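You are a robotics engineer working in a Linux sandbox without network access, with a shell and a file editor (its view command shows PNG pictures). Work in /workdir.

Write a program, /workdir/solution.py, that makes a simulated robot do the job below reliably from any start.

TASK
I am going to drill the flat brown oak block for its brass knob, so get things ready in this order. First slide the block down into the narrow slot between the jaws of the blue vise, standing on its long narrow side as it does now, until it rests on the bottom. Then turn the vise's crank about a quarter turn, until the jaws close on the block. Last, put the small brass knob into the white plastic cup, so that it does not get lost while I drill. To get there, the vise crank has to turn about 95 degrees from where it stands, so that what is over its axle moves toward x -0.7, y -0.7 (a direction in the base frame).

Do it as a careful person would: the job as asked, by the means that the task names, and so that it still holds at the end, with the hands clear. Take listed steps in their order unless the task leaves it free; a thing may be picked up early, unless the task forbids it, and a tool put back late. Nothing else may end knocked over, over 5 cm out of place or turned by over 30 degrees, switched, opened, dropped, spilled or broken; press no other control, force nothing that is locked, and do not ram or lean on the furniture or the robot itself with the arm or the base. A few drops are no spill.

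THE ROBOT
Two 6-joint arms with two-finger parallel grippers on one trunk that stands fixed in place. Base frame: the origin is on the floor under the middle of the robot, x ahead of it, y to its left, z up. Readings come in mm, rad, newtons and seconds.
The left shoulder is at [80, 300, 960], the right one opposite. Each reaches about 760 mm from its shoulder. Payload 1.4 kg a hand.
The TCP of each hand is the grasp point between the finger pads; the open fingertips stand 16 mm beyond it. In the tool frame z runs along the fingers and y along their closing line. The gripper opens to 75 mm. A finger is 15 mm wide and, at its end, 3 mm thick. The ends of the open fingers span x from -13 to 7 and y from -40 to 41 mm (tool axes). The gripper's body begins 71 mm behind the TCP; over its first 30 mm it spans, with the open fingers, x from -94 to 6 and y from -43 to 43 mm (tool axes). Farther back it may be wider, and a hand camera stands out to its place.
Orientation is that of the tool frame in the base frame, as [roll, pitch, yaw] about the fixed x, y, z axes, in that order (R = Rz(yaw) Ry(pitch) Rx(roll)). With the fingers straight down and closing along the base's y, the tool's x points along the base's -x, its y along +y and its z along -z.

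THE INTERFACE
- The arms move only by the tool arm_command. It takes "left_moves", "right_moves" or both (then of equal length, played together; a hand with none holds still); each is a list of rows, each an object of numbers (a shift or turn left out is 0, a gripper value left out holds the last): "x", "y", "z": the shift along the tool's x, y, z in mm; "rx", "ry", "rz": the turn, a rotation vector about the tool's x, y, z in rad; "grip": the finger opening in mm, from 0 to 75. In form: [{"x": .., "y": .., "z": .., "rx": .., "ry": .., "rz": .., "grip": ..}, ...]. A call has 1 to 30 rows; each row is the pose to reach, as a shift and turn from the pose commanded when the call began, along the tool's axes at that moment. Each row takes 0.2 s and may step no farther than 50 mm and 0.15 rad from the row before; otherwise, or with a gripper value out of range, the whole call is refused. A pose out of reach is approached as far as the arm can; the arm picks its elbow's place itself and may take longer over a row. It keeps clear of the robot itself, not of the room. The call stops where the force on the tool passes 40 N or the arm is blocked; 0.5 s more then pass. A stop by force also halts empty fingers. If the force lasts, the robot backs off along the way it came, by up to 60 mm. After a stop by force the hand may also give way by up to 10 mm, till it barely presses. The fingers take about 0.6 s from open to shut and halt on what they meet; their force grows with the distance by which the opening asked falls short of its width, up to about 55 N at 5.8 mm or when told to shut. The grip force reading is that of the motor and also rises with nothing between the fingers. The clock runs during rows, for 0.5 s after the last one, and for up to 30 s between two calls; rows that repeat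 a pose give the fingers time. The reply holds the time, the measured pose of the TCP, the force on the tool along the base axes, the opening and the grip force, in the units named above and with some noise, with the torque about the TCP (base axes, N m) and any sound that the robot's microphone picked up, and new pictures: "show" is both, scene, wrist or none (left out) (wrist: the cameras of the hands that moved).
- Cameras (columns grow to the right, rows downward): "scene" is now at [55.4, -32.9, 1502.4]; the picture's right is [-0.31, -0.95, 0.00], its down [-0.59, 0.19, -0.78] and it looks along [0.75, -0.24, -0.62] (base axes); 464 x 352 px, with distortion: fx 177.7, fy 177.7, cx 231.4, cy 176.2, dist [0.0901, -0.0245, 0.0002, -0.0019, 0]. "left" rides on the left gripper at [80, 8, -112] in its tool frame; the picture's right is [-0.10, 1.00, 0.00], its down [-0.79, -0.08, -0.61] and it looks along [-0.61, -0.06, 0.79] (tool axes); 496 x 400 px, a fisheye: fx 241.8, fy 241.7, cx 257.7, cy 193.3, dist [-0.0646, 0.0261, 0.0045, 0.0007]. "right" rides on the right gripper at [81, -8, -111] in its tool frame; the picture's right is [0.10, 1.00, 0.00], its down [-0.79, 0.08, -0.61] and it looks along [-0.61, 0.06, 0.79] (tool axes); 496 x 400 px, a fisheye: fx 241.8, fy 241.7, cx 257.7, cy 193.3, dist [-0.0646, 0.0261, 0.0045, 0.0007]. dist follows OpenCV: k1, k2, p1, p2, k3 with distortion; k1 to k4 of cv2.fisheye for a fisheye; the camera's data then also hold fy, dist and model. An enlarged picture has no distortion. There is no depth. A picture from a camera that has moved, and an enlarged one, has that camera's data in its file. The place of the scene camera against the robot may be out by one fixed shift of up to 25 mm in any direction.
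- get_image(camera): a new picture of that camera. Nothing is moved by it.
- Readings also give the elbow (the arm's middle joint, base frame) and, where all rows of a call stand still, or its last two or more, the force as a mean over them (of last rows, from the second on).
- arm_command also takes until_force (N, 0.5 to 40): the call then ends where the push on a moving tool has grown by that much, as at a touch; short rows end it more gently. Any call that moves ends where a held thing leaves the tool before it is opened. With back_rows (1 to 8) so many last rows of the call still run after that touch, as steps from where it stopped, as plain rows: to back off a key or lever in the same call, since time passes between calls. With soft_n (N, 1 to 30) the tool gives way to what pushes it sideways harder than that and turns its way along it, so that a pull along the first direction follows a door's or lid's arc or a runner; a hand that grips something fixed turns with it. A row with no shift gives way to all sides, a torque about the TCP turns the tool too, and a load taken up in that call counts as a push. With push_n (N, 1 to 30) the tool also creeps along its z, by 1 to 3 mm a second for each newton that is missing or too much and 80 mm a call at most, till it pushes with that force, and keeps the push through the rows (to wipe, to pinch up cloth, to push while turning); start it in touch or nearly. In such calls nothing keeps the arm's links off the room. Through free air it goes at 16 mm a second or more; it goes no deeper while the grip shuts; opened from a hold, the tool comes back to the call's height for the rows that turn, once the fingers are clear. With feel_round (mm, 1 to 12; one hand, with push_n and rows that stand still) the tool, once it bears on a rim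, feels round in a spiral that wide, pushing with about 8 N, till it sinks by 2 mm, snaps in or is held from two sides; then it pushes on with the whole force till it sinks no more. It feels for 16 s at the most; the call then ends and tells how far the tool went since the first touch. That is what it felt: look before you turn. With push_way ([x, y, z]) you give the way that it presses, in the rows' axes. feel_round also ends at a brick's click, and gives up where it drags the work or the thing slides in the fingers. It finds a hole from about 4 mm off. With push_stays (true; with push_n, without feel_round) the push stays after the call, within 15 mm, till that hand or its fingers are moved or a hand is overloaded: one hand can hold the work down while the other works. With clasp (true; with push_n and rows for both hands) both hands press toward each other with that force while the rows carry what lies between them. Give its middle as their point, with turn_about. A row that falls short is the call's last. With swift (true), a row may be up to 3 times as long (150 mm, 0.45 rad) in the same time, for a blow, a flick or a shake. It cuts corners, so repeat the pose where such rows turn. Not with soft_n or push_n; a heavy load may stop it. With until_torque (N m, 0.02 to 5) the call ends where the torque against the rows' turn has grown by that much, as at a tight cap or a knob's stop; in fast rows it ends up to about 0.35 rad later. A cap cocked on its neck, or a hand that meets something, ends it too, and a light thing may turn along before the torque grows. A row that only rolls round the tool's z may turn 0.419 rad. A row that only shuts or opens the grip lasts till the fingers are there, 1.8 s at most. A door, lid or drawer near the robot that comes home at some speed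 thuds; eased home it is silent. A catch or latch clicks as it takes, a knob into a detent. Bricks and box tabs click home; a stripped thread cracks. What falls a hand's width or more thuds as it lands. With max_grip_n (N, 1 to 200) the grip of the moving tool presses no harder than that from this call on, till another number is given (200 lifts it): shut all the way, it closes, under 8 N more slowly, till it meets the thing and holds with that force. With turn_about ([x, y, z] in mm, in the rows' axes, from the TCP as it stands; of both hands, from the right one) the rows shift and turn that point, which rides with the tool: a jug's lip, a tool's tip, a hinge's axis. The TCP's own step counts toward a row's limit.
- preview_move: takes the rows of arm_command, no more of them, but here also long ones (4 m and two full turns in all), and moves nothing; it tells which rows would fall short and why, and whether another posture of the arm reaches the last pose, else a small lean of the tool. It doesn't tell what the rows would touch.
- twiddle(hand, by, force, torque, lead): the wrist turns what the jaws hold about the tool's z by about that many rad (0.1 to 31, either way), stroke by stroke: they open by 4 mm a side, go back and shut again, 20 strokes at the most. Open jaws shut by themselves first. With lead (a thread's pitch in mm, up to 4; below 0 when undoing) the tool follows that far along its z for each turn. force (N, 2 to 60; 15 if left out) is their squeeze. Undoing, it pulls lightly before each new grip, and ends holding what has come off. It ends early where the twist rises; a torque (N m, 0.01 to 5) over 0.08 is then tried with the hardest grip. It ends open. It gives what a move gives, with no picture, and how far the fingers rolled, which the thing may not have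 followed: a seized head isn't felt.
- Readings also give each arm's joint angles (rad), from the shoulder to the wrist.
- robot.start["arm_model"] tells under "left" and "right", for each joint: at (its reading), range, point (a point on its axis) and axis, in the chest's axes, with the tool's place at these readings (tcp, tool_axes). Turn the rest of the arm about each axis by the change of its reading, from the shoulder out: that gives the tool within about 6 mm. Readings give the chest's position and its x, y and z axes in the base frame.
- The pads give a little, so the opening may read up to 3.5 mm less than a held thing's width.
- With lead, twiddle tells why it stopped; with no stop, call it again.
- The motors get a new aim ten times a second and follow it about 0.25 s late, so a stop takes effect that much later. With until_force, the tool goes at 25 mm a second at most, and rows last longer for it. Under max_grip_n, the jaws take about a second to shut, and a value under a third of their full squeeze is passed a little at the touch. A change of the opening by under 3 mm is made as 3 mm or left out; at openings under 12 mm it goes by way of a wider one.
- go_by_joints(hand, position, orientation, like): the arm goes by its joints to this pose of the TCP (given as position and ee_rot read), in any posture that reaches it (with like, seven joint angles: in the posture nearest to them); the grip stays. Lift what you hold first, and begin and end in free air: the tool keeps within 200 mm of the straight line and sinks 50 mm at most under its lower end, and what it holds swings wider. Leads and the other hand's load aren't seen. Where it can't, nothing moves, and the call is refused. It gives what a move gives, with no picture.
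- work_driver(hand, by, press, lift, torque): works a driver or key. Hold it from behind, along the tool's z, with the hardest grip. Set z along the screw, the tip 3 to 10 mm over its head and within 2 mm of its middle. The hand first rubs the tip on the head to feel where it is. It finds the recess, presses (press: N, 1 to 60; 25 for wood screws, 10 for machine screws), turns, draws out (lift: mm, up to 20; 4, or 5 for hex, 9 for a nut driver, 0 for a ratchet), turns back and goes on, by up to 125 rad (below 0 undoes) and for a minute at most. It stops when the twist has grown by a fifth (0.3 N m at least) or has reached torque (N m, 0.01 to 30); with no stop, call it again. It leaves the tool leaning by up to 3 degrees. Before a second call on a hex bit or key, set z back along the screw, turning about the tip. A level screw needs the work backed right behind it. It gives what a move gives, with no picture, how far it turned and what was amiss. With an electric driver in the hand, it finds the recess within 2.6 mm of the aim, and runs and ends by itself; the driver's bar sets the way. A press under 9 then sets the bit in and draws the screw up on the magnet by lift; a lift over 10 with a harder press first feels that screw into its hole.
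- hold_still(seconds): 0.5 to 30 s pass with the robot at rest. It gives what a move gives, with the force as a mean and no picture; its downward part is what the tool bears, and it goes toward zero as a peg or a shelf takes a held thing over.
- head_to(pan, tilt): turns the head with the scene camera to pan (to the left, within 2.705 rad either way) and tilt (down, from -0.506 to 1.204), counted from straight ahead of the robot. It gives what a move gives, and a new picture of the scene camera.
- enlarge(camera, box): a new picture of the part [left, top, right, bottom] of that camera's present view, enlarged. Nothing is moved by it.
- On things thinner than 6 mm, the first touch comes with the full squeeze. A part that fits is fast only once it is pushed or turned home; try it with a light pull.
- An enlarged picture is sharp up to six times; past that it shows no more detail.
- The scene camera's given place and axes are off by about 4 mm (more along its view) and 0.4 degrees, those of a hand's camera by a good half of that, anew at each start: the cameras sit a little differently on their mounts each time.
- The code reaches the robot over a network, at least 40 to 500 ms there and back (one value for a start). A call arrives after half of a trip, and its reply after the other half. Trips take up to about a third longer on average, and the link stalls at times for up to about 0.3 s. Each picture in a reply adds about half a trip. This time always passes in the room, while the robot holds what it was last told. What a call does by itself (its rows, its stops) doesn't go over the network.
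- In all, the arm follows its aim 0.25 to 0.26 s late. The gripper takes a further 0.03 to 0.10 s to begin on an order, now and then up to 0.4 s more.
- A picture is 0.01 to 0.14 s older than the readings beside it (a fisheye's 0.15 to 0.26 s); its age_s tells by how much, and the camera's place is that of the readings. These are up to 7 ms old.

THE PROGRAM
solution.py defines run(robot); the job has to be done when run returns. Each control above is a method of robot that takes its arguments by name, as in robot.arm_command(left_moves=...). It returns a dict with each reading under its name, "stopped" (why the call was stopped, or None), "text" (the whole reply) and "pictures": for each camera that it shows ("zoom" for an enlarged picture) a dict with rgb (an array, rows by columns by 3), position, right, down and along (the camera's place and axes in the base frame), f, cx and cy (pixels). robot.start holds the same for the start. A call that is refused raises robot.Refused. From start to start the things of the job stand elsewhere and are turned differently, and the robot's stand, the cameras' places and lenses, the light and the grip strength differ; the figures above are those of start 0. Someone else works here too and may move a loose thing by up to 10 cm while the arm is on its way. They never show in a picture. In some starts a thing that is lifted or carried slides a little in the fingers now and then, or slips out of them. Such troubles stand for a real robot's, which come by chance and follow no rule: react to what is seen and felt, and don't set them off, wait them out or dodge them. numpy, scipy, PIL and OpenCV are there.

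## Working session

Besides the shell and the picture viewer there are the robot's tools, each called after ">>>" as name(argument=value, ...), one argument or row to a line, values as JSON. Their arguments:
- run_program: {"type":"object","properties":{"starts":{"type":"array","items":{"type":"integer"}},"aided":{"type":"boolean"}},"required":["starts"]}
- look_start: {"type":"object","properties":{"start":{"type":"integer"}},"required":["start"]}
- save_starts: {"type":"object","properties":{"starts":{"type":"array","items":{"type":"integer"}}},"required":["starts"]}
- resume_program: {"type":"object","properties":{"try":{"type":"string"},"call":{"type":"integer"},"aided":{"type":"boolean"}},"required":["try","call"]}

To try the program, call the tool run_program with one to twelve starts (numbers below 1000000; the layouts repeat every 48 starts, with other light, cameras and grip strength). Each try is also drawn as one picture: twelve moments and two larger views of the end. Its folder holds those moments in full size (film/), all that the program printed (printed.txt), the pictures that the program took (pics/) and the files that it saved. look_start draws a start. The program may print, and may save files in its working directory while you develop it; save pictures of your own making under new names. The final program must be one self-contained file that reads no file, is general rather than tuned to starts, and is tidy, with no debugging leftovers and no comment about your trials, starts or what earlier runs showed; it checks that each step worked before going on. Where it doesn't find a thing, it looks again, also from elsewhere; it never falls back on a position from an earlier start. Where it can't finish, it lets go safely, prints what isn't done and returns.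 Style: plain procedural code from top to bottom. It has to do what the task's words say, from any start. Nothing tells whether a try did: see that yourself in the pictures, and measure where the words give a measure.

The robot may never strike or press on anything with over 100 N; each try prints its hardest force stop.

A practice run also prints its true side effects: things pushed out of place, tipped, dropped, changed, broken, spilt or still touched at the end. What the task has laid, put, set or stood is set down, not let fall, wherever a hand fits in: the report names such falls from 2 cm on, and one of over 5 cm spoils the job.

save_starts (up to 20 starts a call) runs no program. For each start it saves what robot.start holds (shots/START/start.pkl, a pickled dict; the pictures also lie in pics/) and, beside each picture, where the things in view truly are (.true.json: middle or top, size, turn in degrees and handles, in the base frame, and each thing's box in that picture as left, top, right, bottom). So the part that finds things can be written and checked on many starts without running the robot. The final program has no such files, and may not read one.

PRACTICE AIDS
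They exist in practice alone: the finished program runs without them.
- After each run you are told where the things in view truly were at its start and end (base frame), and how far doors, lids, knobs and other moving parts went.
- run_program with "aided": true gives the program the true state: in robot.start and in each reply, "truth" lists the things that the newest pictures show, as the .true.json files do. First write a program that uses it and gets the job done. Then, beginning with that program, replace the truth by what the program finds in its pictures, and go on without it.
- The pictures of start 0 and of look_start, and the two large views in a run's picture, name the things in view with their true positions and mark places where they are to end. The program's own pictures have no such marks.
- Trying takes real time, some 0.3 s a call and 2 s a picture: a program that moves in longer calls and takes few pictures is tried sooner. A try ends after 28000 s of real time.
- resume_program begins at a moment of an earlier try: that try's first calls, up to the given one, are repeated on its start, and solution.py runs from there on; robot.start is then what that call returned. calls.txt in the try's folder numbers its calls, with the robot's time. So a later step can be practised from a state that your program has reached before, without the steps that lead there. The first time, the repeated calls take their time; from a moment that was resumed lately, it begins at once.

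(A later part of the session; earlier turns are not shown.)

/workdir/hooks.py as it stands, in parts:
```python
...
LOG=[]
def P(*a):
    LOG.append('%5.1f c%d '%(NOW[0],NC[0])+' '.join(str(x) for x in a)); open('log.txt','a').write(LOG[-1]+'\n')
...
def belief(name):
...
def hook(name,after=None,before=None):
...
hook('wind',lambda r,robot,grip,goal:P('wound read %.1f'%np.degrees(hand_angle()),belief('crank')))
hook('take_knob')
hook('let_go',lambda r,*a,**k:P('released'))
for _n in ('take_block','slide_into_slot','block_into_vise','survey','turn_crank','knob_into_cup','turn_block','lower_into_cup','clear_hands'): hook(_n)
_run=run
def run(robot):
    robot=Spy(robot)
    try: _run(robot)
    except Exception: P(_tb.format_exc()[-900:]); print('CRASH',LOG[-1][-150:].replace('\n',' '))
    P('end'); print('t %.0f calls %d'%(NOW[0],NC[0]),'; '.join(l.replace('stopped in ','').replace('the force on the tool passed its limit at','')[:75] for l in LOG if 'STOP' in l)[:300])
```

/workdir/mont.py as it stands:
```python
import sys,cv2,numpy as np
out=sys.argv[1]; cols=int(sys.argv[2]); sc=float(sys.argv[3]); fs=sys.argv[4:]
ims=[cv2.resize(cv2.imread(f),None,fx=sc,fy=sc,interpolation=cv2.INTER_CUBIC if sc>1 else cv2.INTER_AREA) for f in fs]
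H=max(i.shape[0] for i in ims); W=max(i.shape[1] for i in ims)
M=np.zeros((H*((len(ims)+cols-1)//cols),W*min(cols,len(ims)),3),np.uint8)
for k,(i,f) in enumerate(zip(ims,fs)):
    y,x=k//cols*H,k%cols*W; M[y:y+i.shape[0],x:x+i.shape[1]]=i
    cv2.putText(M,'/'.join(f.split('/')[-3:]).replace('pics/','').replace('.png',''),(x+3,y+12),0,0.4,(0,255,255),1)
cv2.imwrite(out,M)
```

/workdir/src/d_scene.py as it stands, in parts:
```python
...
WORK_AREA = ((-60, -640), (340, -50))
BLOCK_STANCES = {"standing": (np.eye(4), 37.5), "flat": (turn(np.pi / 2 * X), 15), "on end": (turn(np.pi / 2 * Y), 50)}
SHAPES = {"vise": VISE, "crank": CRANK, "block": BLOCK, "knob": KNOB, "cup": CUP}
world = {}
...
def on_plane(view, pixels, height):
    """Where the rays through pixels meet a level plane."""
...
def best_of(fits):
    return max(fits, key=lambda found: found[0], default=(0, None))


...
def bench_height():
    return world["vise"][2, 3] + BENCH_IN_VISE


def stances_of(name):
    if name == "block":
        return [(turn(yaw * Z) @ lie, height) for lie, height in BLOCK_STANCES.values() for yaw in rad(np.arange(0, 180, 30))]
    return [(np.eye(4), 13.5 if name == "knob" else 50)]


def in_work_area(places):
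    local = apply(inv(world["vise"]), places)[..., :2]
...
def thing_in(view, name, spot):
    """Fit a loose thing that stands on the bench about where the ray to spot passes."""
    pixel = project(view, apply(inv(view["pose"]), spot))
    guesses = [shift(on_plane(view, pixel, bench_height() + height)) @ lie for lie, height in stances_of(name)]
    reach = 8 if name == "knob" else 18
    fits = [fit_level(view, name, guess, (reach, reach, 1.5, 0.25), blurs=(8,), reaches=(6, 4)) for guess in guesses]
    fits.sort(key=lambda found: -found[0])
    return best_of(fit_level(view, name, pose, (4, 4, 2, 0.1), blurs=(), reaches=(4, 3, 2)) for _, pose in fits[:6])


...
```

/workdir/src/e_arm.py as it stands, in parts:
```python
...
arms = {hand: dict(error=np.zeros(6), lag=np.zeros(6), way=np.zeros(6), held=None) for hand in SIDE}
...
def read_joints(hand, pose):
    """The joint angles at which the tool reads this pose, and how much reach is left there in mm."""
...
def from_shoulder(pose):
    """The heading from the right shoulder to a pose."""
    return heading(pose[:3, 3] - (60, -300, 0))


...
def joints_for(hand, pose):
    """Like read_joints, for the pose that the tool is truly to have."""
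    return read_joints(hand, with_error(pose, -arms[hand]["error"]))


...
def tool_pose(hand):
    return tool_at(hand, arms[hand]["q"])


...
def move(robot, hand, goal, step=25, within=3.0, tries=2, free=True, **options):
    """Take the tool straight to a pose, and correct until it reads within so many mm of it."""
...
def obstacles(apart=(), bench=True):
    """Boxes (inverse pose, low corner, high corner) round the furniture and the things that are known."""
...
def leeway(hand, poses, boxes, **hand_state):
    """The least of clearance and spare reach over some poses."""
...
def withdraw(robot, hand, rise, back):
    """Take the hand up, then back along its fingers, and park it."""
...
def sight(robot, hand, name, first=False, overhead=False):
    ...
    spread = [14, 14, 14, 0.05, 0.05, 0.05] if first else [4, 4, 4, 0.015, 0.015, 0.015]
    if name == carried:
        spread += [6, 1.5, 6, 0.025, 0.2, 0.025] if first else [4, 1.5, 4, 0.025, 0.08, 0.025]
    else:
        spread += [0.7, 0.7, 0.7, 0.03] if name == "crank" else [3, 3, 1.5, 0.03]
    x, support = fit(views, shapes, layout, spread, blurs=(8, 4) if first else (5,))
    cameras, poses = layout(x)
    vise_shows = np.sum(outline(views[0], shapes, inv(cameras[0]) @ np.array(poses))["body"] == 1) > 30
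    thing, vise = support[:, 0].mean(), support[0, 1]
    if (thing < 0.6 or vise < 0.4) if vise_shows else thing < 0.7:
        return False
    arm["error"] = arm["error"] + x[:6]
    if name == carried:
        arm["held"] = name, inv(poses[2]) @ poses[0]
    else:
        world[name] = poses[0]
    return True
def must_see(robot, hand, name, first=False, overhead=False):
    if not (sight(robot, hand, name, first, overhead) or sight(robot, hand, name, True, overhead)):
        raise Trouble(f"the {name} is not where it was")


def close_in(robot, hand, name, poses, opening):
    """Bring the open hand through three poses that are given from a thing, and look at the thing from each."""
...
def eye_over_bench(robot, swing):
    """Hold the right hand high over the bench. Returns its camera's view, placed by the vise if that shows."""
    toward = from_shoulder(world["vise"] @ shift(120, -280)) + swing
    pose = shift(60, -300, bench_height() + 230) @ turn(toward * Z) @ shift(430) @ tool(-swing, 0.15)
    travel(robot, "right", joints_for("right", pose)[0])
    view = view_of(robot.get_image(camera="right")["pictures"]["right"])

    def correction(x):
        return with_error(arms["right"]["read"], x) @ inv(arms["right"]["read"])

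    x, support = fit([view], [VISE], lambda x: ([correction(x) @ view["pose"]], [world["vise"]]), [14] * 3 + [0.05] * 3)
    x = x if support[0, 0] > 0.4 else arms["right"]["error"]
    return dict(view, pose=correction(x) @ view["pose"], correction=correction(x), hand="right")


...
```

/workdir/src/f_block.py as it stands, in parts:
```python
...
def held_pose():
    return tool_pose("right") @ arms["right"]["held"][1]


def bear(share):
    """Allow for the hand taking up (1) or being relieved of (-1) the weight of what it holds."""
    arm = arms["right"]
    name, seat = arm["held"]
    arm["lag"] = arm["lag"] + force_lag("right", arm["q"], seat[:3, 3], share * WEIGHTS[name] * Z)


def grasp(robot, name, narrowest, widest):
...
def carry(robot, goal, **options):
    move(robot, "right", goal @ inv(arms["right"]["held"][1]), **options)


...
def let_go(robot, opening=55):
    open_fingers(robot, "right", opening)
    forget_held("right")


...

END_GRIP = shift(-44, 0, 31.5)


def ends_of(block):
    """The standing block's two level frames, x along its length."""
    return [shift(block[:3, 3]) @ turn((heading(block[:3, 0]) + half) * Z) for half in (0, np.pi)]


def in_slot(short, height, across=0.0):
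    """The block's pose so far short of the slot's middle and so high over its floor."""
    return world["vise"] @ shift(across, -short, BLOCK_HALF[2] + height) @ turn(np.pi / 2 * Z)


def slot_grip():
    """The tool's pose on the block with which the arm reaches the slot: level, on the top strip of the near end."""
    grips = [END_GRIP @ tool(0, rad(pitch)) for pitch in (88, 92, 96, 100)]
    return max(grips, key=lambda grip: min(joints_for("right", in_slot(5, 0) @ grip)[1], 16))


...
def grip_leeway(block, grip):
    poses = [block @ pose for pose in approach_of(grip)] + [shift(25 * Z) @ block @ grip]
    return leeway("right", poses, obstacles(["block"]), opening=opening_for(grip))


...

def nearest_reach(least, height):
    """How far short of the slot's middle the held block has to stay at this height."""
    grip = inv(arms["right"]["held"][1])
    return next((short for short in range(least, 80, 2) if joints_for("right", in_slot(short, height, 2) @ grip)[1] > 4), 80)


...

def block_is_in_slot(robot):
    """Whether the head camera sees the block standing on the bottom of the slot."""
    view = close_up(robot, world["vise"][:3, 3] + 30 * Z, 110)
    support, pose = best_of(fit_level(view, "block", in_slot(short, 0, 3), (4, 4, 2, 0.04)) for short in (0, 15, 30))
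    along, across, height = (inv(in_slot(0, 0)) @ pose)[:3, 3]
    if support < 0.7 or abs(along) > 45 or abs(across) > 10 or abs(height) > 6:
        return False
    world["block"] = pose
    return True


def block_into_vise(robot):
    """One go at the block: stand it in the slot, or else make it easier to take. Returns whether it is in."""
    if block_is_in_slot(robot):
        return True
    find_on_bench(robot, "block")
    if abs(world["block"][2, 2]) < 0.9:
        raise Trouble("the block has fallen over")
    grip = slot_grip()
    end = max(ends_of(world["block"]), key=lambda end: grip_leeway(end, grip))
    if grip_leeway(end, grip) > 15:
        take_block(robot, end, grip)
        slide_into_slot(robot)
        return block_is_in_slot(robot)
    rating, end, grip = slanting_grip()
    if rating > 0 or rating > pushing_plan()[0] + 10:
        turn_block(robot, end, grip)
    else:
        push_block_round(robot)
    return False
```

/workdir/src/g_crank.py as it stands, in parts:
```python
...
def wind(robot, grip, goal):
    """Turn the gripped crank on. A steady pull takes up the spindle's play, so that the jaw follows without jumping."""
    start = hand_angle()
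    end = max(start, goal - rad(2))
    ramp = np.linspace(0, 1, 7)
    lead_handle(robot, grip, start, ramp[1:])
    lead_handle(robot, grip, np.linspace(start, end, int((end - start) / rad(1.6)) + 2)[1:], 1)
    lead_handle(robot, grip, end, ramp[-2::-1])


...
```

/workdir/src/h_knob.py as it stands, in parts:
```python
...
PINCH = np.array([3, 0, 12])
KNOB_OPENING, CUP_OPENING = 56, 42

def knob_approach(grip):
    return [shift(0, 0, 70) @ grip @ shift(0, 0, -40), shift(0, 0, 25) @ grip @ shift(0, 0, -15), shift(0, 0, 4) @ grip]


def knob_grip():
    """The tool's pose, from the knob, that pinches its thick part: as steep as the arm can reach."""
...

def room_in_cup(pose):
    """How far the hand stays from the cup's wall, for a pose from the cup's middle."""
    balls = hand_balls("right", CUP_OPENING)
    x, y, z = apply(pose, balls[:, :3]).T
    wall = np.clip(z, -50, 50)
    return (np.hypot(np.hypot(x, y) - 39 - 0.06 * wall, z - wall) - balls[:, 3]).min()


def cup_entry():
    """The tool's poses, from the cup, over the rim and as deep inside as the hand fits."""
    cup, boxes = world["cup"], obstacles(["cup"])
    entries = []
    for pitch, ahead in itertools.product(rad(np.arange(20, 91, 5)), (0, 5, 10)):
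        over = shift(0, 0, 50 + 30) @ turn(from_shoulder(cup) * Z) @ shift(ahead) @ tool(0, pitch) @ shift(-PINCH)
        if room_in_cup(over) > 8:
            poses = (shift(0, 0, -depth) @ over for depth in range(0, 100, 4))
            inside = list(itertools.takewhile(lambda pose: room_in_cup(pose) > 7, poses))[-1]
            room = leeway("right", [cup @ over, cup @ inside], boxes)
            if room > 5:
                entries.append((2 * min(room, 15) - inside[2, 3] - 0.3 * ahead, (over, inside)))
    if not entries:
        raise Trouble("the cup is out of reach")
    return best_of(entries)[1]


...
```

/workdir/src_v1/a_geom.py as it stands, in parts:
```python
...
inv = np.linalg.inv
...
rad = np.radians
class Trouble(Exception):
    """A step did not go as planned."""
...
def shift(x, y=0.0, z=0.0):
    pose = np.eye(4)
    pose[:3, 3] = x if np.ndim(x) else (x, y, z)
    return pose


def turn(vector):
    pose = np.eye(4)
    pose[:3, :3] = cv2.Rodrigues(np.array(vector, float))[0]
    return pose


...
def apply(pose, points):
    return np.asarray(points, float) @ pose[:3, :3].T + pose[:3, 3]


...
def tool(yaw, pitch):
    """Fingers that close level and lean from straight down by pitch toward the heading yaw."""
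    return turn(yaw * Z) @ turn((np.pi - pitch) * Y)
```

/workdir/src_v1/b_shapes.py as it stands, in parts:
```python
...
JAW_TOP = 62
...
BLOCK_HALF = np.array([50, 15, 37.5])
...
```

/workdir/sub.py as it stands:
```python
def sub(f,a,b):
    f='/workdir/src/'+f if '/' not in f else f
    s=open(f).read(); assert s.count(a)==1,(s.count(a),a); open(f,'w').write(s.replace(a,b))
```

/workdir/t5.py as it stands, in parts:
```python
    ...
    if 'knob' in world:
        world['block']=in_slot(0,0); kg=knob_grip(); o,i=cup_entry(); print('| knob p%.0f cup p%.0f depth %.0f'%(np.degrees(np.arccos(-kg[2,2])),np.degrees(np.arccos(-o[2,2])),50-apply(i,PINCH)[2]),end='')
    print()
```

View /workdir/m.png

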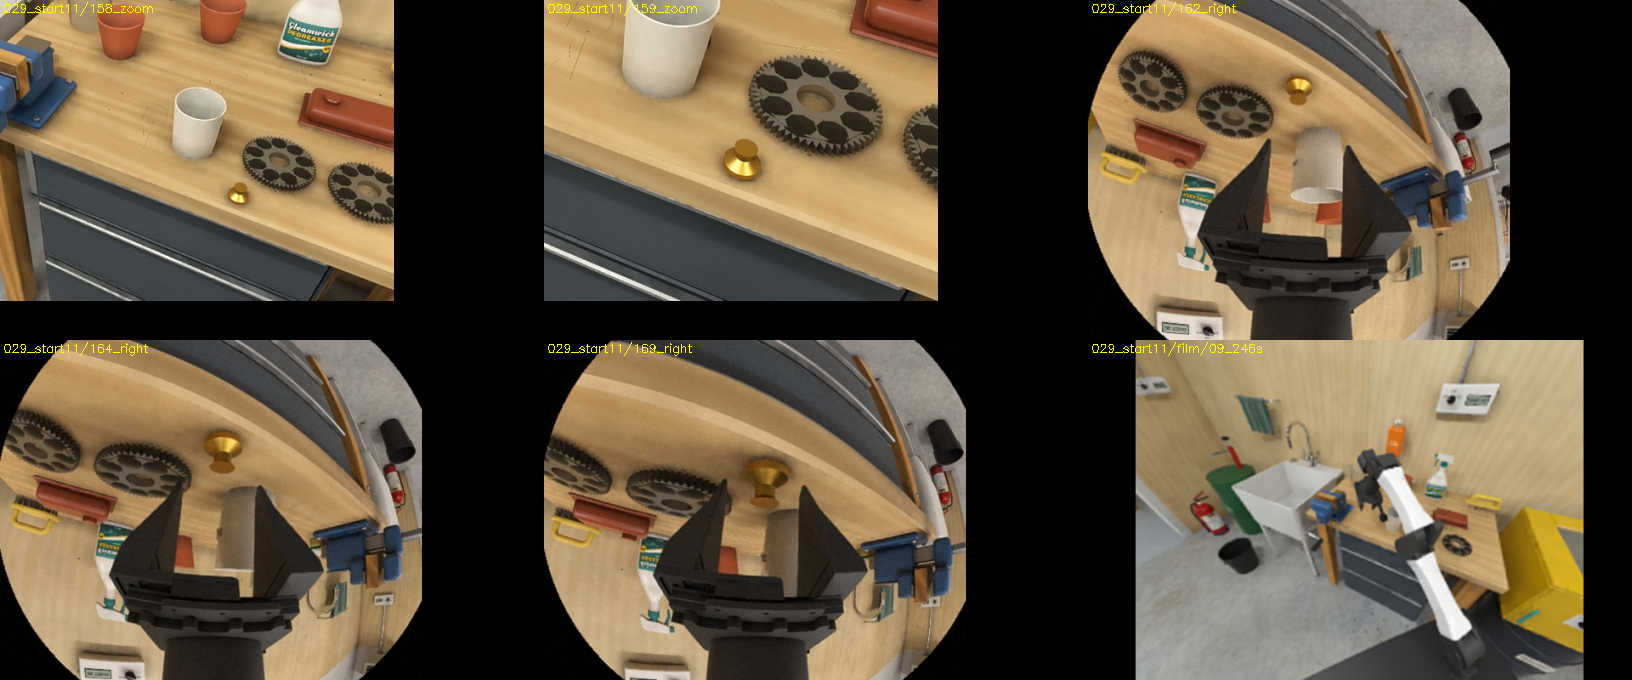

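```bash
cd /workdir && p=runs/029_start11/pics; python3 mont.py m.png 3 0.85 $p/185_zoom.png $p/186_zoom.png $p/189_zoom.png $p/190_zoom.png $p/191_zoom.png $p/194_right.png
```

```text
(no output)
```

View /workdir/m.png

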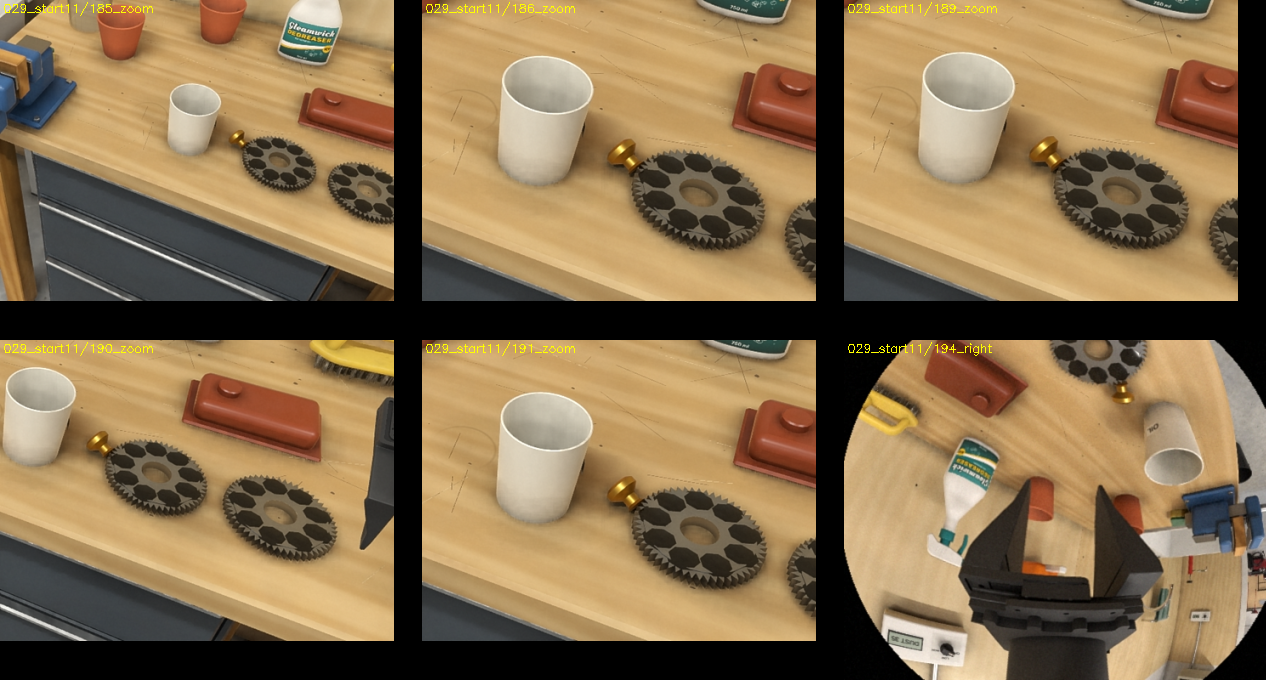

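```bash
cd /workdir && cat > t8.py <<'EOF'
from lib import *
for h in (170,200,230,260):
  for d in (380,430,480,530):
    r=[]
    for p in (0.15,0.3,0.45,0.6,0.75):
        pose=shift(60,-300,880+h)@turn(0.3*Z)@shift(d)@tool(-0.3,p); r.append(round(joints_for('right',pose)[1]))
    print(h,d,r)
EOF
python3 t8.py
```

```text
170 380 [-18, 19, 52, 83, 115]
170 430 [-51, -7, 39, 71, 104]
170 480 [-58, -29, 2, 34, 69]
170 530 [-100, -70, -38, -4, 30]
200 380 [-67, -6, 31, 65, 97]
200 430 [-58, -42, 14, 49, 82]
200 480 [-76, -48, -18, 14, 48]
200 530 [-116, -87, -56, -23, 11]
230 380 [-73, -46, 7, 44, 78]
230 430 [-64, -48, -33, 27, 59]
230 480 [-95, -68, -38, -7, 27]
230 530 [-134, -106, -75, -43, -9]
260 380 [-79, -64, -30, 20, 58]
260 430 [-79, -54, -38, -4, 35]
260 480 [-115, -88, -60, -29, 4]
260 530 [-153, -125, -95, -63, -29]
```

```bash
cd /workdir && python3 - <<'EOF'
from sub import sub
sub('e_arm.py','thing, vise = support[:, 0].mean(), support[0, 1]','thing, vise = max(support[0, 0], support[:, 0].mean()), support[0, 1]')
sub('e_arm.py','pose = shift(60, -300, bench_height() + 230) @ turn(toward * Z) @ shift(430) @ tool(-swing, 0.15)','pose = shift(60, -300, bench_height() + 200) @ turn(toward * Z) @ shift(380) @ tool(-swing, 0.45)')
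sub('d_scene.py','''BLOCK_STANCES = {"standing": (np.eye(4), 37.5), "flat": (turn(np.pi / 2 * X), 15), "on end": (turn(np.pi / 2 * Y), 50)}
''','''# The ways a thing can rest: its turn, the height of its middle, and how many headings 30 degrees apart differ.
STANCES = {"block": [(np.eye(4), 37.5, 6), (turn(np.pi / 2 * X), 15, 6), (turn(np.pi / 2 * Y), 50, 6)],
           "knob": [(np.eye(4), 13.5, 1), (turn(np.pi * X), 13.5, 1), (turn(rad(109) * Y), 13.5, 12)],
           "cup": [(np.eye(4), 50, 1)]}
''')
sub('d_scene.py','''def stances_of(name):
    if name == "block":
        return [(turn(yaw * Z) @ lie, height) for lie, height in BLOCK_STANCES.values() for yaw in rad(np.arange(0, 180, 30))]
    return [(np.eye(4), 13.5 if name == "knob" else 50)]


''','')
sub('d_scene.py','''    guesses = [shift(on_plane(view, pixel, bench_height() + height)) @ lie for lie, height in stances_of(name)]
''','''    guesses = [shift(on_plane(view, pixel, bench_height() + height)) @ turn(rad(30 * step) * Z) @ lie
               for lie, height, headings in STANCES[name] for step in range(headings)]
''')
sub('f_block.py','''def in_slot(short, height, across=0.0):
    """The block's pose so far short of the slot's middle and so high over its floor."""
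    return world["vise"] @ shift(across, -short, BLOCK_HALF[2] + height) @ turn(np.pi / 2 * Z)
''','''def in_slot(short, height, across=0.0, askew=0.0):
    """The block's pose so far short of the slot's middle, so high over its floor and so far toward the fixed jaw."""
    return world["vise"] @ shift(across, -short, BLOCK_HALF[2] + height) @ turn((np.pi / 2 - askew) * Z)
''')
sub('f_block.py','''    grips = [END_GRIP @ tool(0, rad(pitch)) for pitch in (88, 92, 96, 100)]
    return max(grips, key=lambda grip: min(joints_for("right", in_slot(5, 0) @ grip)[1], 16))
''','''    grips = [END_GRIP @ tool(0, rad(pitch)) for pitch in (88, 92, 96)]
    return max(grips, key=lambda grip: min(read_joints("right", in_slot(8, 0) @ grip)[1], 15))
''')
sub('f_block.py','''END_GRIP = shift(-44, 0, 31.5)
''','''END_GRIP = shift(-44, 0, 31.5)
# Places across the slot and slants in it, from flush with the fixed jaw to the one that takes the least reach.
SEATS = [(7, 0), (3, 0), (0, 0), (-4, 0), (-2.5, rad(2)), (-1.2, rad(4)), (0, rad(6))]
FLOOR_HALF = 19
''')
s=open('src/f_block.py').read()
a=s.index('def nearest_reach'); b=s.index('def block_is_in_slot')
s=s[:a]+'''def spare_reach(block):
    return joints_for("right", block @ inv(arms["right"]["held"][1]))[1]


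def nearest_in_reach(least, height, *seat):
    """The block's pose at this height that is as little short of the slot's middle as the arm allows."""
    poses = [in_slot(short, height, *seat) for short in range(least, 80, 2)]
    return next((pose for pose in poses if spare_reach(pose) > 4), poses[-1])


def align_in_slot(robot, least, height, within):
    for _ in range(4):
        goal = nearest_in_reach(least, height)
        carry(robot, goal, step=10, within=within / 2)
        must_see(robot, "right", "block", overhead=True)
        corners = apply(inv(goal) @ held_pose(), [(x, 0, -BLOCK_HALF[2]) for x in (-50, 50)])
        if np.abs(corners[:, 1]).max() < within:
            return
    if np.abs(corners[:, 1]).max() > 2 * within:
        raise Trouble("the block can't be lined up with the slot")


def seat_in_slot(robot):
    """Bring the block's middle over the slot's short floor, and lower it until it rests there."""
    for _ in range(4):
        seat = next((seat for seat in SEATS if spare_reach(in_slot(4, 5, *seat)) > 4), SEATS[-1])
        carry(robot, nearest_in_reach(0, 6, *seat), step=5, tries=1, free=False)
        must_see(robot, "right", "block", overhead=True)
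        if abs((inv(in_slot(0, 0)) @ held_pose())[0, 3]) < FLOOR_HALF - 9:
            break
    bear(-1)
    for depth in (3, 6, 9):
        carry(robot, nearest_in_reach(0, -depth, *seat), step=3, tries=1, free=False)
        must_see(robot, "right", "block", overhead=True)
        along, _, height = (inv(in_slot(0, 0)) @ held_pose())[:3, 3]
        if height < 2.5 and abs(along) < FLOOR_HALF - 3:
            return
    if height > 8 or abs(along) > FLOOR_HALF - 3:
        raise Trouble("the block does not come to rest on the slot's floor")


def slide_into_slot(robot):
    start = ends_of(held_pose())[0]
    over = in_slot(110, JAW_TOP + 14)
    carry(robot, shift(0, 0, 40) @ start, step=12, tries=1)
    carry(robot, shift(0, 0, over[2, 3] - start[2, 3]) @ start, step=20, tries=1)
    carry(robot, over, step=20)
    must_see(robot, "right", "block", first=True, overhead=True)
    align_in_slot(robot, 35, JAW_TOP + 10, 2.5)
    align_in_slot(robot, 20, 40, 3)
    align_in_slot(robot, 0, 14, 3)
    seat_in_slot(robot)
    let_go(robot)
    withdraw(robot, "right", 20, 70)


'''+s[b:]
open('src/f_block.py','w').write(s)
sub('f_block.py','in_slot(short, 0, 3), (4, 4, 2, 0.04)) for short in (0, 15, 30))','in_slot(short, 0, across), (4, 4, 2, 0.05))\n                            for short in (0, 12) for across in (-2, 4))')
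sub('f_block.py','abs(along) > 45','abs(along) > FLOOR_HALF + 3')
sub('f_block.py','''    if grip_leeway(end, grip) > 15:
''','''    if grip_leeway(end, grip) > 12:
''')
sub('g_crank.py','goal - rad(2))','goal - rad(3))')
s=open('src/h_knob.py').read()
a=s.index('def knob_approach'); b=s.index('def room_in_cup')
s=s[:a]+'''def knob_poses():
    """The tool's poses, from the knob, on the way to a pinch of its thick part: as steep as the arm can reach."""
    knob = world["knob"]
    pinch = apply(knob, (0, 0, -6)) if knob[2, 2] > 0.9 else apply(knob, (0, 0, -5)) * (1, 1, 0) + (knob[2, 3] + 5.5) * Z
    plans = []
    for askew, pitch in itertools.product(rad((0, 15, -15, 30, -30, 45, -45)), rad((25, 32, 39, 46, 52))):
        grip = shift(pinch) @ tool(from_shoulder(knob) + askew, pitch) @ shift(-PINCH)
        poses = [shift(rise * Z) @ grip @ shift(0, 0, -back) for rise, back in ((70, 40), (25, 15), (4, 0), (0, 0))]
        room = min(leeway("right", poses, obstacles(["knob"]), fingers=False),
                   leeway("right", poses, obstacles(["knob"], bench=False), opening=KNOB_OPENING))
        oblique = abs(knob[:3, 2] @ grip[:3, 1] * (knob[:3, 2] @ np.cross(Z, grip[:3, 1])))
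        plans.append((min(room, 22) - 10 * abs(askew) - 5 * pitch - 25 * oblique, [inv(knob) @ pose for pose in poses]))
    rating, poses = best_of(plans)
    if rating < -20:
        raise Trouble("the knob can't be gripped where it is")
    return poses


def take_knob(robot):
    *approach, grip = knob_poses()
    close_in(robot, "right", "knob", approach, KNOB_OPENING)
    move(robot, "right", world["knob"] @ grip, step=8, within=1.5, free=False)
    must_see(robot, "right", "knob")
    grasp(robot, "knob", 10, 38)
    move(robot, "right", shift(25 * Z) @ tool_pose("right"), step=8, tries=1)


'''+s[b:]
open('src/h_knob.py','w').write(s)
sub('h_knob.py','shift(0, 0, 50 + 30)','shift(0, 0, 50 + 32)')
sub('/workdir/hooks.py',"hook('take_knob')","""hook('take_knob')
GT=[0]
def _g(r,robot,name,*a): GT[0]=NOW[0]
hook('grasp',_g)
def _fg(hand):
    if arms[hand]['opening']<33 and not(arms[hand]['opening']>31):
        n=arms[hand]['held'][0]; P('SLIP',n,'%.1f s after grip'%(NOW[0]-GT[0]),belief(n)); print(LOG[-1][:130])
hook('forget_held',None,_fg)""")
sub('/workdir/t5.py',"kg=knob_grip()","kg=knob_poses()[-1]")
EOF
./build.sh && python3 t5.py | grep -E "^(4|10|19|21|24|26|7|11) "
```

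```text
1447 solution.py
4 p96 r-11 lev 25 | knob p46 cup p55 depth 8
7 p88 r52 lev 13 slant 19 push 6 y-34 ask 0 p62 lee 21 lev 42 | knob p39 cup p45 depth 16
10 p92 r16 lev -16 slant 20 push 13 y24 ask 0 p40 lee 31 lev 29 | knob p25 cup p60 depth 8
11 p88 r67 lev -207 slant -26 push -1 y89 ask -20 p62 lee -16 lev 14 | knob p32 cup p30 depth 16
19 p92 r16 lev -16 slant 20 push 10 y45 ask 0 p40 lee 46 lev 29 | knob p25 cup p55 depth 12
21 p92 r16 lev -16 slant 20 push 9 y48 ask 0 p48 lee 21 lev 32 | knob p25 cup p60 depth 8
24 p96 r-11 lev -103 slant 14 push 4 y90 ask -10 p62 lee 26 lev 25 | knob p32 cup p70 depth 0
26 p96 r-11 lev -214 slant 4 push 2 y99 ask -30 p55 lee 25 lev 25 | knob p32 cup p65 depth 4
```

>>> run_program(
  starts=[4,24,26,30,15,22,19,12],
  aided=true,
)

```text
start 4: the program ran to its end; ended at 203 s after 165 calls; force stops 0; side effects: none; picture: runs/030_start4/film.png
truly, at the start (base frame, mm): oak block middle [590.0, 99.0, 917.0], turned 167.0 degrees; vise jaws top [564.0, 270.0, 958.0], turned -90.0 degrees; vise crank middle [413.0, 270.0, 960.0], turned to 0.0 degrees (shut 0.0, open 360.0); cabinet knob middle [678.0, -190.0, 893.0], turned -132.0 degrees; oil measuring cup middle [662.0, -76.0, 930.0], turned -163.0 degrees; vise jaw middle [519.0, 270.0, 968.0], slid to 0.0 (shut 0.0, open 42.0); drive sprocket middle [680.0, -326.0, 886.0], turned 90.0 degrees; drive sprocket middle [680.0, -466.0, 886.0], turned 90.0 degrees
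truly, at the end (base frame, mm): oak block middle [565.0, 270.0, 995.0], turned -93.0 degrees; vise crank middle [415.0, 240.0, 925.0], turned to 98.8 degrees (shut 0.0, open 360.0); cabinet knob middle [667.0, -71.0, 897.0], turned -66.0 degrees; oil measuring cup middle [668.0, -73.0, 930.0], turned -163.0 degrees; vise jaw middle [521.0, 270.0, 968.0], slid to 1.2 (shut 0.0, open 42.0)
truly, parts that move: vise crank turns from 0 (shut) to 360 (open) degrees: 0 at the start, 0 to 98.8 on the way, 98.8 at the end; vise jaw slides from 0 (shut) to 42 (open) mm: 0 at the start, 0 to 1.2 on the way, 1.2 at the end; rag cabinet top drawer slides from 0 (shut) to 392 (open) mm: -0 at the start, -0 to -0 on the way, -0 at the end; spray bottle trigger turns from 0 (shut) to 20 (open) degrees: -0 at the start, -0 to -0 on the way, -0 at the end; rag cabinet second drawer slides from 0 (shut) to 392 (open) mm: 0 at the start, 0 to 0 on the way, 0 at the end
Trouble: the knob is not where it was
Trouble: a pose is out of the arm's reach
Trouble: a pose is out of the arm's reach
Done.
t 202 calls 165

start 24: the program ran to its end; ended at 313 s after 271 calls; force stops 0; side effects: cabinet knob on the floor; picture: runs/030_start24/film.png
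truly, at the start (base frame, mm): oak block middle [570.0, -21.0, 917.0], turned 90.0 degrees; vise jaws top [564.0, 270.0, 958.0], turned -90.0 degrees; vise crank middle [413.0, 270.0, 960.0], turned to 0.0 degrees (shut 0.0, open 360.0); cabinet knob middle [583.0, -131.0, 893.0], turned -176.0 degrees; oil measuring cup middle [751.0, -198.0, 930.0], turned -95.0 degrees; vise jaw middle [519.0, 270.0, 968.0], slid to 0.0 (shut 0.0, open 42.0); drive sprocket middle [680.0, -321.0, 886.0], turned 90.0 degrees; drive sprocket middle [680.0, -461.0, 886.0], turned 90.0 degrees; sponge middle [734.0, 321.0, 896.0]
truly, at the end (base frame, mm): 
truly, parts that move: vise crank turns from 0 (shut) to 360 (open) degrees: 0 at the start, -0.4 to 94.4 on the way, 94.4 at the end; vise jaw slides from 0 (shut) to 42 (open) mm: 0 at the start, 0 to 1.2 on the way, 1.2 at the end; rag cabinet top drawer slides from 0 (shut) to 392 (open) mm: -0 at the start, -0 to -0 on the way, -0 at the end; rag cabinet second drawer slides from 0 (shut) to 392 (open) mm: 0 at the start, 0 to 0 on the way, 0 at the end
Trouble: the fingers did not close on the knob
Trouble: the fingers did not close on the knob
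Trouble: the fingers did not close on the knob
Trouble: the knob is not to be seen
Trouble: the knob is not to be seen
Trouble: the knob is not to be seen
Not done: the knob is not in the cup.
t 313 calls 271

start 26: the program ran to its end; ended at 275 s after 158 calls; force stops 2, the hardest at 124 N; side effects: oak block on the floor; picture: runs/030_start26/film.png
truly, at the start (base frame, mm): oak block middle [574.0, -56.0, 917.0], turned -81.0 degrees; vise jaws top [564.0, 270.0, 958.0], turned -90.0 degrees; vise crank middle [413.0, 270.0, 960.0], turned to 0.0 degrees (shut 0.0, open 360.0); cabinet knob middle [571.0, -201.0, 893.0], turned -32.0 degrees; oil measuring cup middle [726.0, -144.0, 930.0], turned -142.0 degrees; vise jaw middle [519.0, 270.0, 968.0], slid to 0.0 (shut 0.0, open 42.0); drive sprocket middle [680.0, -314.0, 886.0], turned 90.0 degrees; drive sprocket middle [680.0, -454.0, 886.0], turned 90.0 degrees; sponge middle [734.0, 321.0, 896.0]
truly, at the end (base frame, mm): oak block middle [388.0, 366.0, 15.0], turned 141.0 degrees; vise crank middle [414.0, 241.0, 922.0], turned to 106.2 degrees (shut 0.0, open 360.0); cabinet knob middle [724.0, -146.0, 897.0], turned -24.0 degrees; oil measuring cup middle [726.0, -145.0, 930.0], turned -141.0 degrees; vise jaw middle [520.0, 270.0, 968.0], slid to 0.0 (shut 0.0, open 42.0)
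truly, parts that move: vise crank turns from 0 (shut) to 360 (open) degrees: 0 at the start, -0.3 to 106.2 on the way, 106.2 at the end; vise jaw slides from 0 (shut) to 42 (open) mm: 0 at the start, 0 to 8.3 on the way, 0 at the end; rag cabinet top drawer slides from 0 (shut) to 392 (open) mm: -0 at the start, -0 to -0 on the way, -0 at the end; rag cabinet second drawer slides from 0 (shut) to 392 (open) mm: 0 at the start, 0 to 0 on the way, 0 at the end; spray bottle trigger turns from 0 (shut) to 20 (open) degrees: -0 at the start, -0 to -0 on the way, -0 at the end
Not done: the block is no longer in the vise.
t 272 calls 158 186.2 c108 STOP row 25 (left hand):  63 N (the readings are from after the; 191.7 c109 STOP row 1 (left hand):  124 N (the readings are from after the

start 30: the program ran to its end; ended at 277 s after 419 calls; force stops 0; side effects: none; picture: runs/030_start30/film.png
truly, at the start (base frame, mm): oak block middle [656.0, -175.0, 917.0], turned -71.0 degrees; vise jaws top [731.0, -66.0, 958.0], turned -135.0 degrees; vise crank middle [625.0, 40.0, 960.0], turned to 0.0 degrees (shut 0.0, open 360.0); cabinet knob middle [629.0, -276.0, 893.0], turned 61.0 degrees; oil measuring cup middle [593.0, -371.0, 930.0], turned -45.0 degrees; drive sprocket middle [494.0, -468.0, 886.0], turned 45.0 degrees; drive sprocket middle [395.0, -567.0, 886.0], turned 45.0 degrees; rag cabinet top drawer middle [631.0, -419.0, 713.0], slid to -0.0 (shut 0.0, open 392.0); valve cover middle [543.0, -659.0, 902.0], turned 45.0 degrees; vise jaw middle [700.0, -35.0, 968.0], slid to 0.0 (shut 0.0, open 42.0)
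truly, at the end (base frame, mm): oak block middle [673.0, -146.0, 905.0], turned -46.0 degrees; vise jaws top [731.0, -66.0, 958.0], turned -135.0 degrees; vise crank middle [625.0, 40.0, 960.0], turned to 0.0 degrees (shut 0.0, open 360.0); cabinet knob middle [629.0, -276.0, 893.0], turned 61.0 degrees; oil measuring cup middle [593.0, -371.0, 930.0], turned -45.0 degrees; drive sprocket middle [395.0, -567.0, 886.0], turned 45.0 degrees; drive sprocket middle [494.0, -468.0, 886.0], turned 45.0 degrees; valve cover middle [543.0, -659.0, 902.0], turned 45.0 degrees
truly, parts that move: vise crank turns from 0 (shut) to 360 (open) degrees: 0 at the start, 0 to 0 on the way, 0 at the end; rag cabinet top drawer slides from 0 (shut) to 392 (open) mm: -0 at the start, -0 to -0 on the way, -0 at the end; vise jaw slides from 0 (shut) to 42 (open) mm: 0 at the start, 0 to 0 on the way, 0 at the end; rag cabinet second drawer slides from 0 (shut) to 392 (open) mm: 0 at the start, 0 to 0 on the way, 0 at the end; spray bottle trigger turns from 0 (shut) to 20 (open) degrees: -0 at the start, -0 to -0 on the way, -0 at the end
Trouble: the block has fallen over
Trouble: the block has fallen over
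Trouble: the block is not to be seen
Trouble: the block has fallen over
Trouble: the block is not to be seen
Trouble: the block has fallen over
Trouble: the block has fallen over
Not done: the block is not in the vise, the crank is not turned, the knob is not in the cup.
t 277 calls 419

start 15: the program ran to its end; ended at 196 s after 166 calls; force stops 3, the hardest at 56 N; side effects: none; picture: runs/030_start15/film.png
truly, at the start (base frame, mm): oak block middle [622.0, -136.0, 917.0], turned 90.0 degrees; vise jaws top [731.0, 4.0, 958.0], turned -135.0 degrees; vise crank middle [625.0, 111.0, 960.0], turned to 0.0 degrees (shut 0.0, open 360.0); cabinet knob middle [524.0, -244.0, 893.0], turned -22.0 degrees; oil measuring cup middle [716.0, -308.0, 930.0], turned -33.0 degrees; drive sprocket middle [481.0, -410.0, 886.0], turned 45.0 degrees; drive sprocket middle [382.0, -509.0, 886.0], turned 45.0 degrees; rag cabinet top drawer middle [631.0, -349.0, 713.0], slid to -0.0 (shut 0.0, open 392.0); valve cover middle [530.0, -601.0, 902.0], turned 45.0 degrees; vise jaw middle [700.0, 36.0, 968.0], slid to 0.0 (shut 0.0, open 42.0)
truly, at the end (base frame, mm): oak block middle [736.0, 2.0, 995.0], turned 46.0 degrees; vise crank middle [609.0, 85.0, 925.0], turned to 100.5 degrees (shut 0.0, open 360.0); cabinet knob middle [725.0, -310.0, 897.0], turned -29.0 degrees; oil measuring cup middle [716.0, -308.0, 930.0], turned -33.0 degrees; drive sprocket middle [382.0, -509.0, 886.0], turned 45.0 degrees; drive sprocket middle [481.0, -410.0, 886.0], turned 45.0 degrees; valve cover middle [530.0, -601.0, 902.0], turned 45.0 degrees; washer heat dial middle [-1.0, -748.0, 800.0], turned to -0.0 degrees (shut 0.0, open 80.0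)
truly, parts that move: vise crank turns from 0 (shut) to 360 (open) degrees: 0 at the start, 0 to 100.5 on the way, 100.5 at the end; rag cabinet top drawer slides from 0 (shut) to 392 (open) mm: -0 at the start, -0 to -0 on the way, -0 at the end; vise jaw slides from 0 (shut) to 42 (open) mm: 0 at the start, 0 to 7.6 on the way, 1.5 at the end; rag cabinet second drawer slides from 0 (shut) to 392 (open) mm: 0 at the start, 0 to 0 on the way, 0 at the end; spray bottle trigger turns from 0 (shut) to 20 (open) degrees: -0 at the start, -0 to -0 on the way, -0 at the end; hand cleaner pump slides from 0 (shut) to 15 (open) mm: -0 at the start, -0 to -0 on the way, -0 at the end; washer heat dial turns from 0 (shut) to 80 (open) degrees: -0 at the start, -0 to -0 on the way, -0 at the end
 60.2 c52 SLIP block 1.4 s after grip [  38.4 -169.    22.5] yaw -44.7 tilt 4.1 | true [  33.9 -174.4  -41. ] yaw -44 tilt 0
Trouble: the block has slipped out of the fingers
Trouble: stopped in row 4 (left hand): the force on the tool passed its limit at 40 N (the readings are from after the stop); the commanded pose is now the measured one
Done.
t 196 calls 166  60.2 c52 STOP row 4 (right hand): the held thing left the tool; the comman; 148.7 c125 STOP row 17 (left hand):  56 N (the readings are from after the; 149.4 c126 STOP row 1 (left hand):  51 N (the readings are from after the ; 150.8 c127 STOP row 4 (left hand):  40 N (the readings are from after t

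start 22: the program ran to its end; ended at 204 s after 157 calls; force stops 0; side effects: none; picture: runs/030_start22/film.png
truly, at the start (base frame, mm): oak block middle [596.0, -139.0, 917.0], turned 45.0 degrees; vise jaws top [696.0, -31.0, 958.0], turned -135.0 degrees; vise crank middle [589.0, 75.0, 960.0], turned to 0.0 degrees (shut 0.0, open 360.0); cabinet knob middle [521.0, -316.0, 893.0], turned -102.0 degrees; oil measuring cup middle [616.0, -244.0, 930.0], turned 95.0 degrees; drive sprocket middle [462.0, -429.0, 886.0], turned 45.0 degrees; drive sprocket middle [363.0, -528.0, 886.0], turned 45.0 degrees; rag cabinet top drawer middle [596.0, -384.0, 713.0], slid to -0.0 (shut 0.0, open 392.0); valve cover middle [511.0, -620.0, 902.0], turned 45.0 degrees; vise jaw middle [664.0, 0.0, 968.0], slid to 0.0 (shut 0.0, open 42.0)
truly, at the end (base frame, mm): oak block middle [701.0, -33.0, 995.0], turned 45.0 degrees; vise crank middle [569.0, 54.0, 926.0], turned to 98.2 degrees (shut 0.0, open 360.0); cabinet knob middle [615.0, -273.0, 897.0], turned -99.0 degrees; oil measuring cup middle [617.0, -267.0, 930.0], turned 99.0 degrees; drive sprocket middle [363.0, -528.0, 886.0], turned 45.0 degrees; drive sprocket middle [462.0, -429.0, 886.0], turned 45.0 degrees; valve cover middle [511.0, -620.0, 902.0], turned 45.0 degrees; washer heat dial middle [-37.0, -784.0, 800.0], turned to -0.0 degrees (shut 0.0, open 80.0)
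truly, parts that move: vise crank turns from 0 (shut) to 360 (open) degrees: 0 at the start, 0 to 98.2 on the way, 98.2 at the end; rag cabinet top drawer slides from 0 (shut) to 392 (open) mm: -0 at the start, -0 to -0 on the way, -0 at the end; vise jaw slides from 0 (shut) to 42 (open) mm: 0 at the start, 0 to 1.2 on the way, 1.2 at the end; spray bottle trigger turns from 0 (shut) to 20 (open) degrees: -0 at the start, -0 to -0 on the way, -0 at the end; rag cabinet second drawer slides from 0 (shut) to 392 (open) mm: 0 at the start, 0 to 0 on the way, 0 at the end; washer heat dial turns from 0 (shut) to 80 (open) degrees: -0 at the start, -0 to -0 on the way, -0 at the end
Done.
t 199 calls 157

start 19: the program ran to its end; ended at 217 s after 135 calls; force stops 0; side effects: none; picture: runs/030_start19/film.png
truly, at the start (base frame, mm): oak block middle [561.0, -175.0, 917.0], turned 45.0 degrees; vise jaws top [767.0, 40.0, 958.0], turned -135.0 degrees; vise crank middle [660.0, 146.0, 960.0], turned to 0.0 degrees (shut 0.0, open 360.0); cabinet knob middle [488.0, -281.0, 893.0], turned -131.0 degrees; oil measuring cup middle [658.0, -365.0, 930.0], turned 59.0 degrees; drive sprocket middle [426.0, -465.0, 886.0], turned 45.0 degrees; drive sprocket middle [327.0, -564.0, 886.0], turned 45.0 degrees; valve cover middle [476.0, -655.0, 902.0], turned 45.0 degrees; rag cabinet top drawer middle [667.0, -313.0, 713.0], slid to -0.0 (shut 0.0, open 392.0); vise jaw middle [735.0, 71.0, 968.0], slid to 0.0 (shut 0.0, open 42.0)
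truly, at the end (base frame, mm): oak block middle [772.0, 40.0, 995.0], turned 47.0 degrees; vise crank middle [640.0, 124.0, 926.0], turned to 97.9 degrees (shut 0.0, open 360.0); cabinet knob middle [675.0, -370.0, 897.0], turned -127.0 degrees; oil measuring cup middle [661.0, -366.0, 930.0], turned 58.0 degrees; drive sprocket middle [327.0, -564.0, 886.0], turned 45.0 degrees; drive sprocket middle [426.0, -465.0, 886.0], turned 45.0 degrees; valve cover middle [476.0, -655.0, 902.0], turned 45.0 degrees; washer heat dial middle [34.0, -713.0, 800.0], turned to -0.0 degrees (shut 0.0, open 80.0)
truly, parts that move: vise crank turns from 0 (shut) to 360 (open) degrees: 0 at the start, 0 to 98 on the way, 97.9 at the end; rag cabinet top drawer slides from 0 (shut) to 392 (open) mm: -0 at the start, -0 to -0 on the way, -0 at the end; vise jaw slides from 0 (shut) to 42 (open) mm: 0 at the start, 0 to 1.3 on the way, 1.3 at the end; rag cabinet second drawer slides from 0 (shut) to 392 (open) mm: 0 at the start, 0 to 0 on the way, 0 at the end; spray bottle trigger turns from 0 (shut) to 20 (open) degrees: -0 at the start, -0 to -0 on the way, -0 at the end; hand cleaner pump slides from 0 (shut) to 15 (open) mm: -0 at the start, -0 to -0 on the way, -0 at the end; washer heat dial turns from 0 (shut) to 80 (open) degrees: -0 at the start, -0 to -0 on the way, -0 at the end
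Done.
t 214 calls 135

start 12: the program ran to its end; ended at 194 s after 151 calls; force stops 0; side effects: none; picture: runs/030_start12/film.png
truly, at the start (base frame, mm): oak block middle [647.0, -105.0, 917.0], turned 5.0 degrees; vise jaws top [731.0, 4.0, 958.0], turned -135.0 degrees; vise crank middle [625.0, 111.0, 960.0], turned to 0.0 degrees (shut 0.0, open 360.0); cabinet knob middle [524.0, -299.0, 893.0], turned -8.0 degrees; oil measuring cup middle [610.0, -385.0, 930.0], turned -94.0 degrees; drive sprocket middle [455.0, -436.0, 886.0], turned 45.0 degrees; drive sprocket middle [356.0, -535.0, 886.0], turned 45.0 degrees; rag cabinet top drawer middle [631.0, -349.0, 713.0], slid to -0.0 (shut 0.0, open 392.0); valve cover middle [504.0, -627.0, 902.0], turned 45.0 degrees; vise jaw middle [700.0, 36.0, 968.0], slid to 0.0 (shut 0.0, open 42.0)
truly, at the end (base frame, mm): oak block middle [734.0, 4.0, 995.0], turned 47.0 degrees; vise crank middle [605.0, 89.0, 927.0], turned to 96.5 degrees (shut 0.0, open 360.0); cabinet knob middle [606.0, -398.0, 898.0], turned -6.0 degrees; oil measuring cup middle [609.0, -385.0, 930.0], turned -94.0 degrees; drive sprocket middle [356.0, -535.0, 886.0], turned 45.0 degrees; drive sprocket middle [455.0, -436.0, 886.0], turned 45.0 degrees; valve cover middle [504.0, -627.0, 902.0], turned 45.0 degrees; washer heat dial middle [-1.0, -748.0, 800.0], turned to -0.0 degrees (shut 0.0, open 80.0)
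truly, parts that move: vise crank turns from 0 (shut) to 360 (open) degrees: 0 at the start, -0.1 to 96.5 on the way, 96.5 at the end; rag cabinet top drawer slides from 0 (shut) to 392 (open) mm: -0 at the start, -0 to -0 on the way, -0 at the end; vise jaw slides from 0 (shut) to 42 (open) mm: 0 at the start, 0 to 1.2 on the way, 1.2 at the end; spray bottle trigger turns from 0 (shut) to 20 (open) degrees: -0 at the start, -0 to -0 on the way, -0 at the end; rag cabinet second drawer slides from 0 (shut) to 392 (open) mm: 0 at the start, 0 to 0 on the way, 0 at the end; washer heat dial turns from 0 (shut) to 80 (open) degrees: -0 at the start, -0 to -0 on the way, -0 at the end
141.6 c108 SLIP knob 3.5 s after grip [  99.5 -375.5   17.9] | true [ 119.5 -404.2  -64. ]
Trouble: the knob has slipped out of the fingers
Done.
t 191 calls 151 141.6 c108 STOP row 4 (right hand): the held thing left the tool; the comma
```

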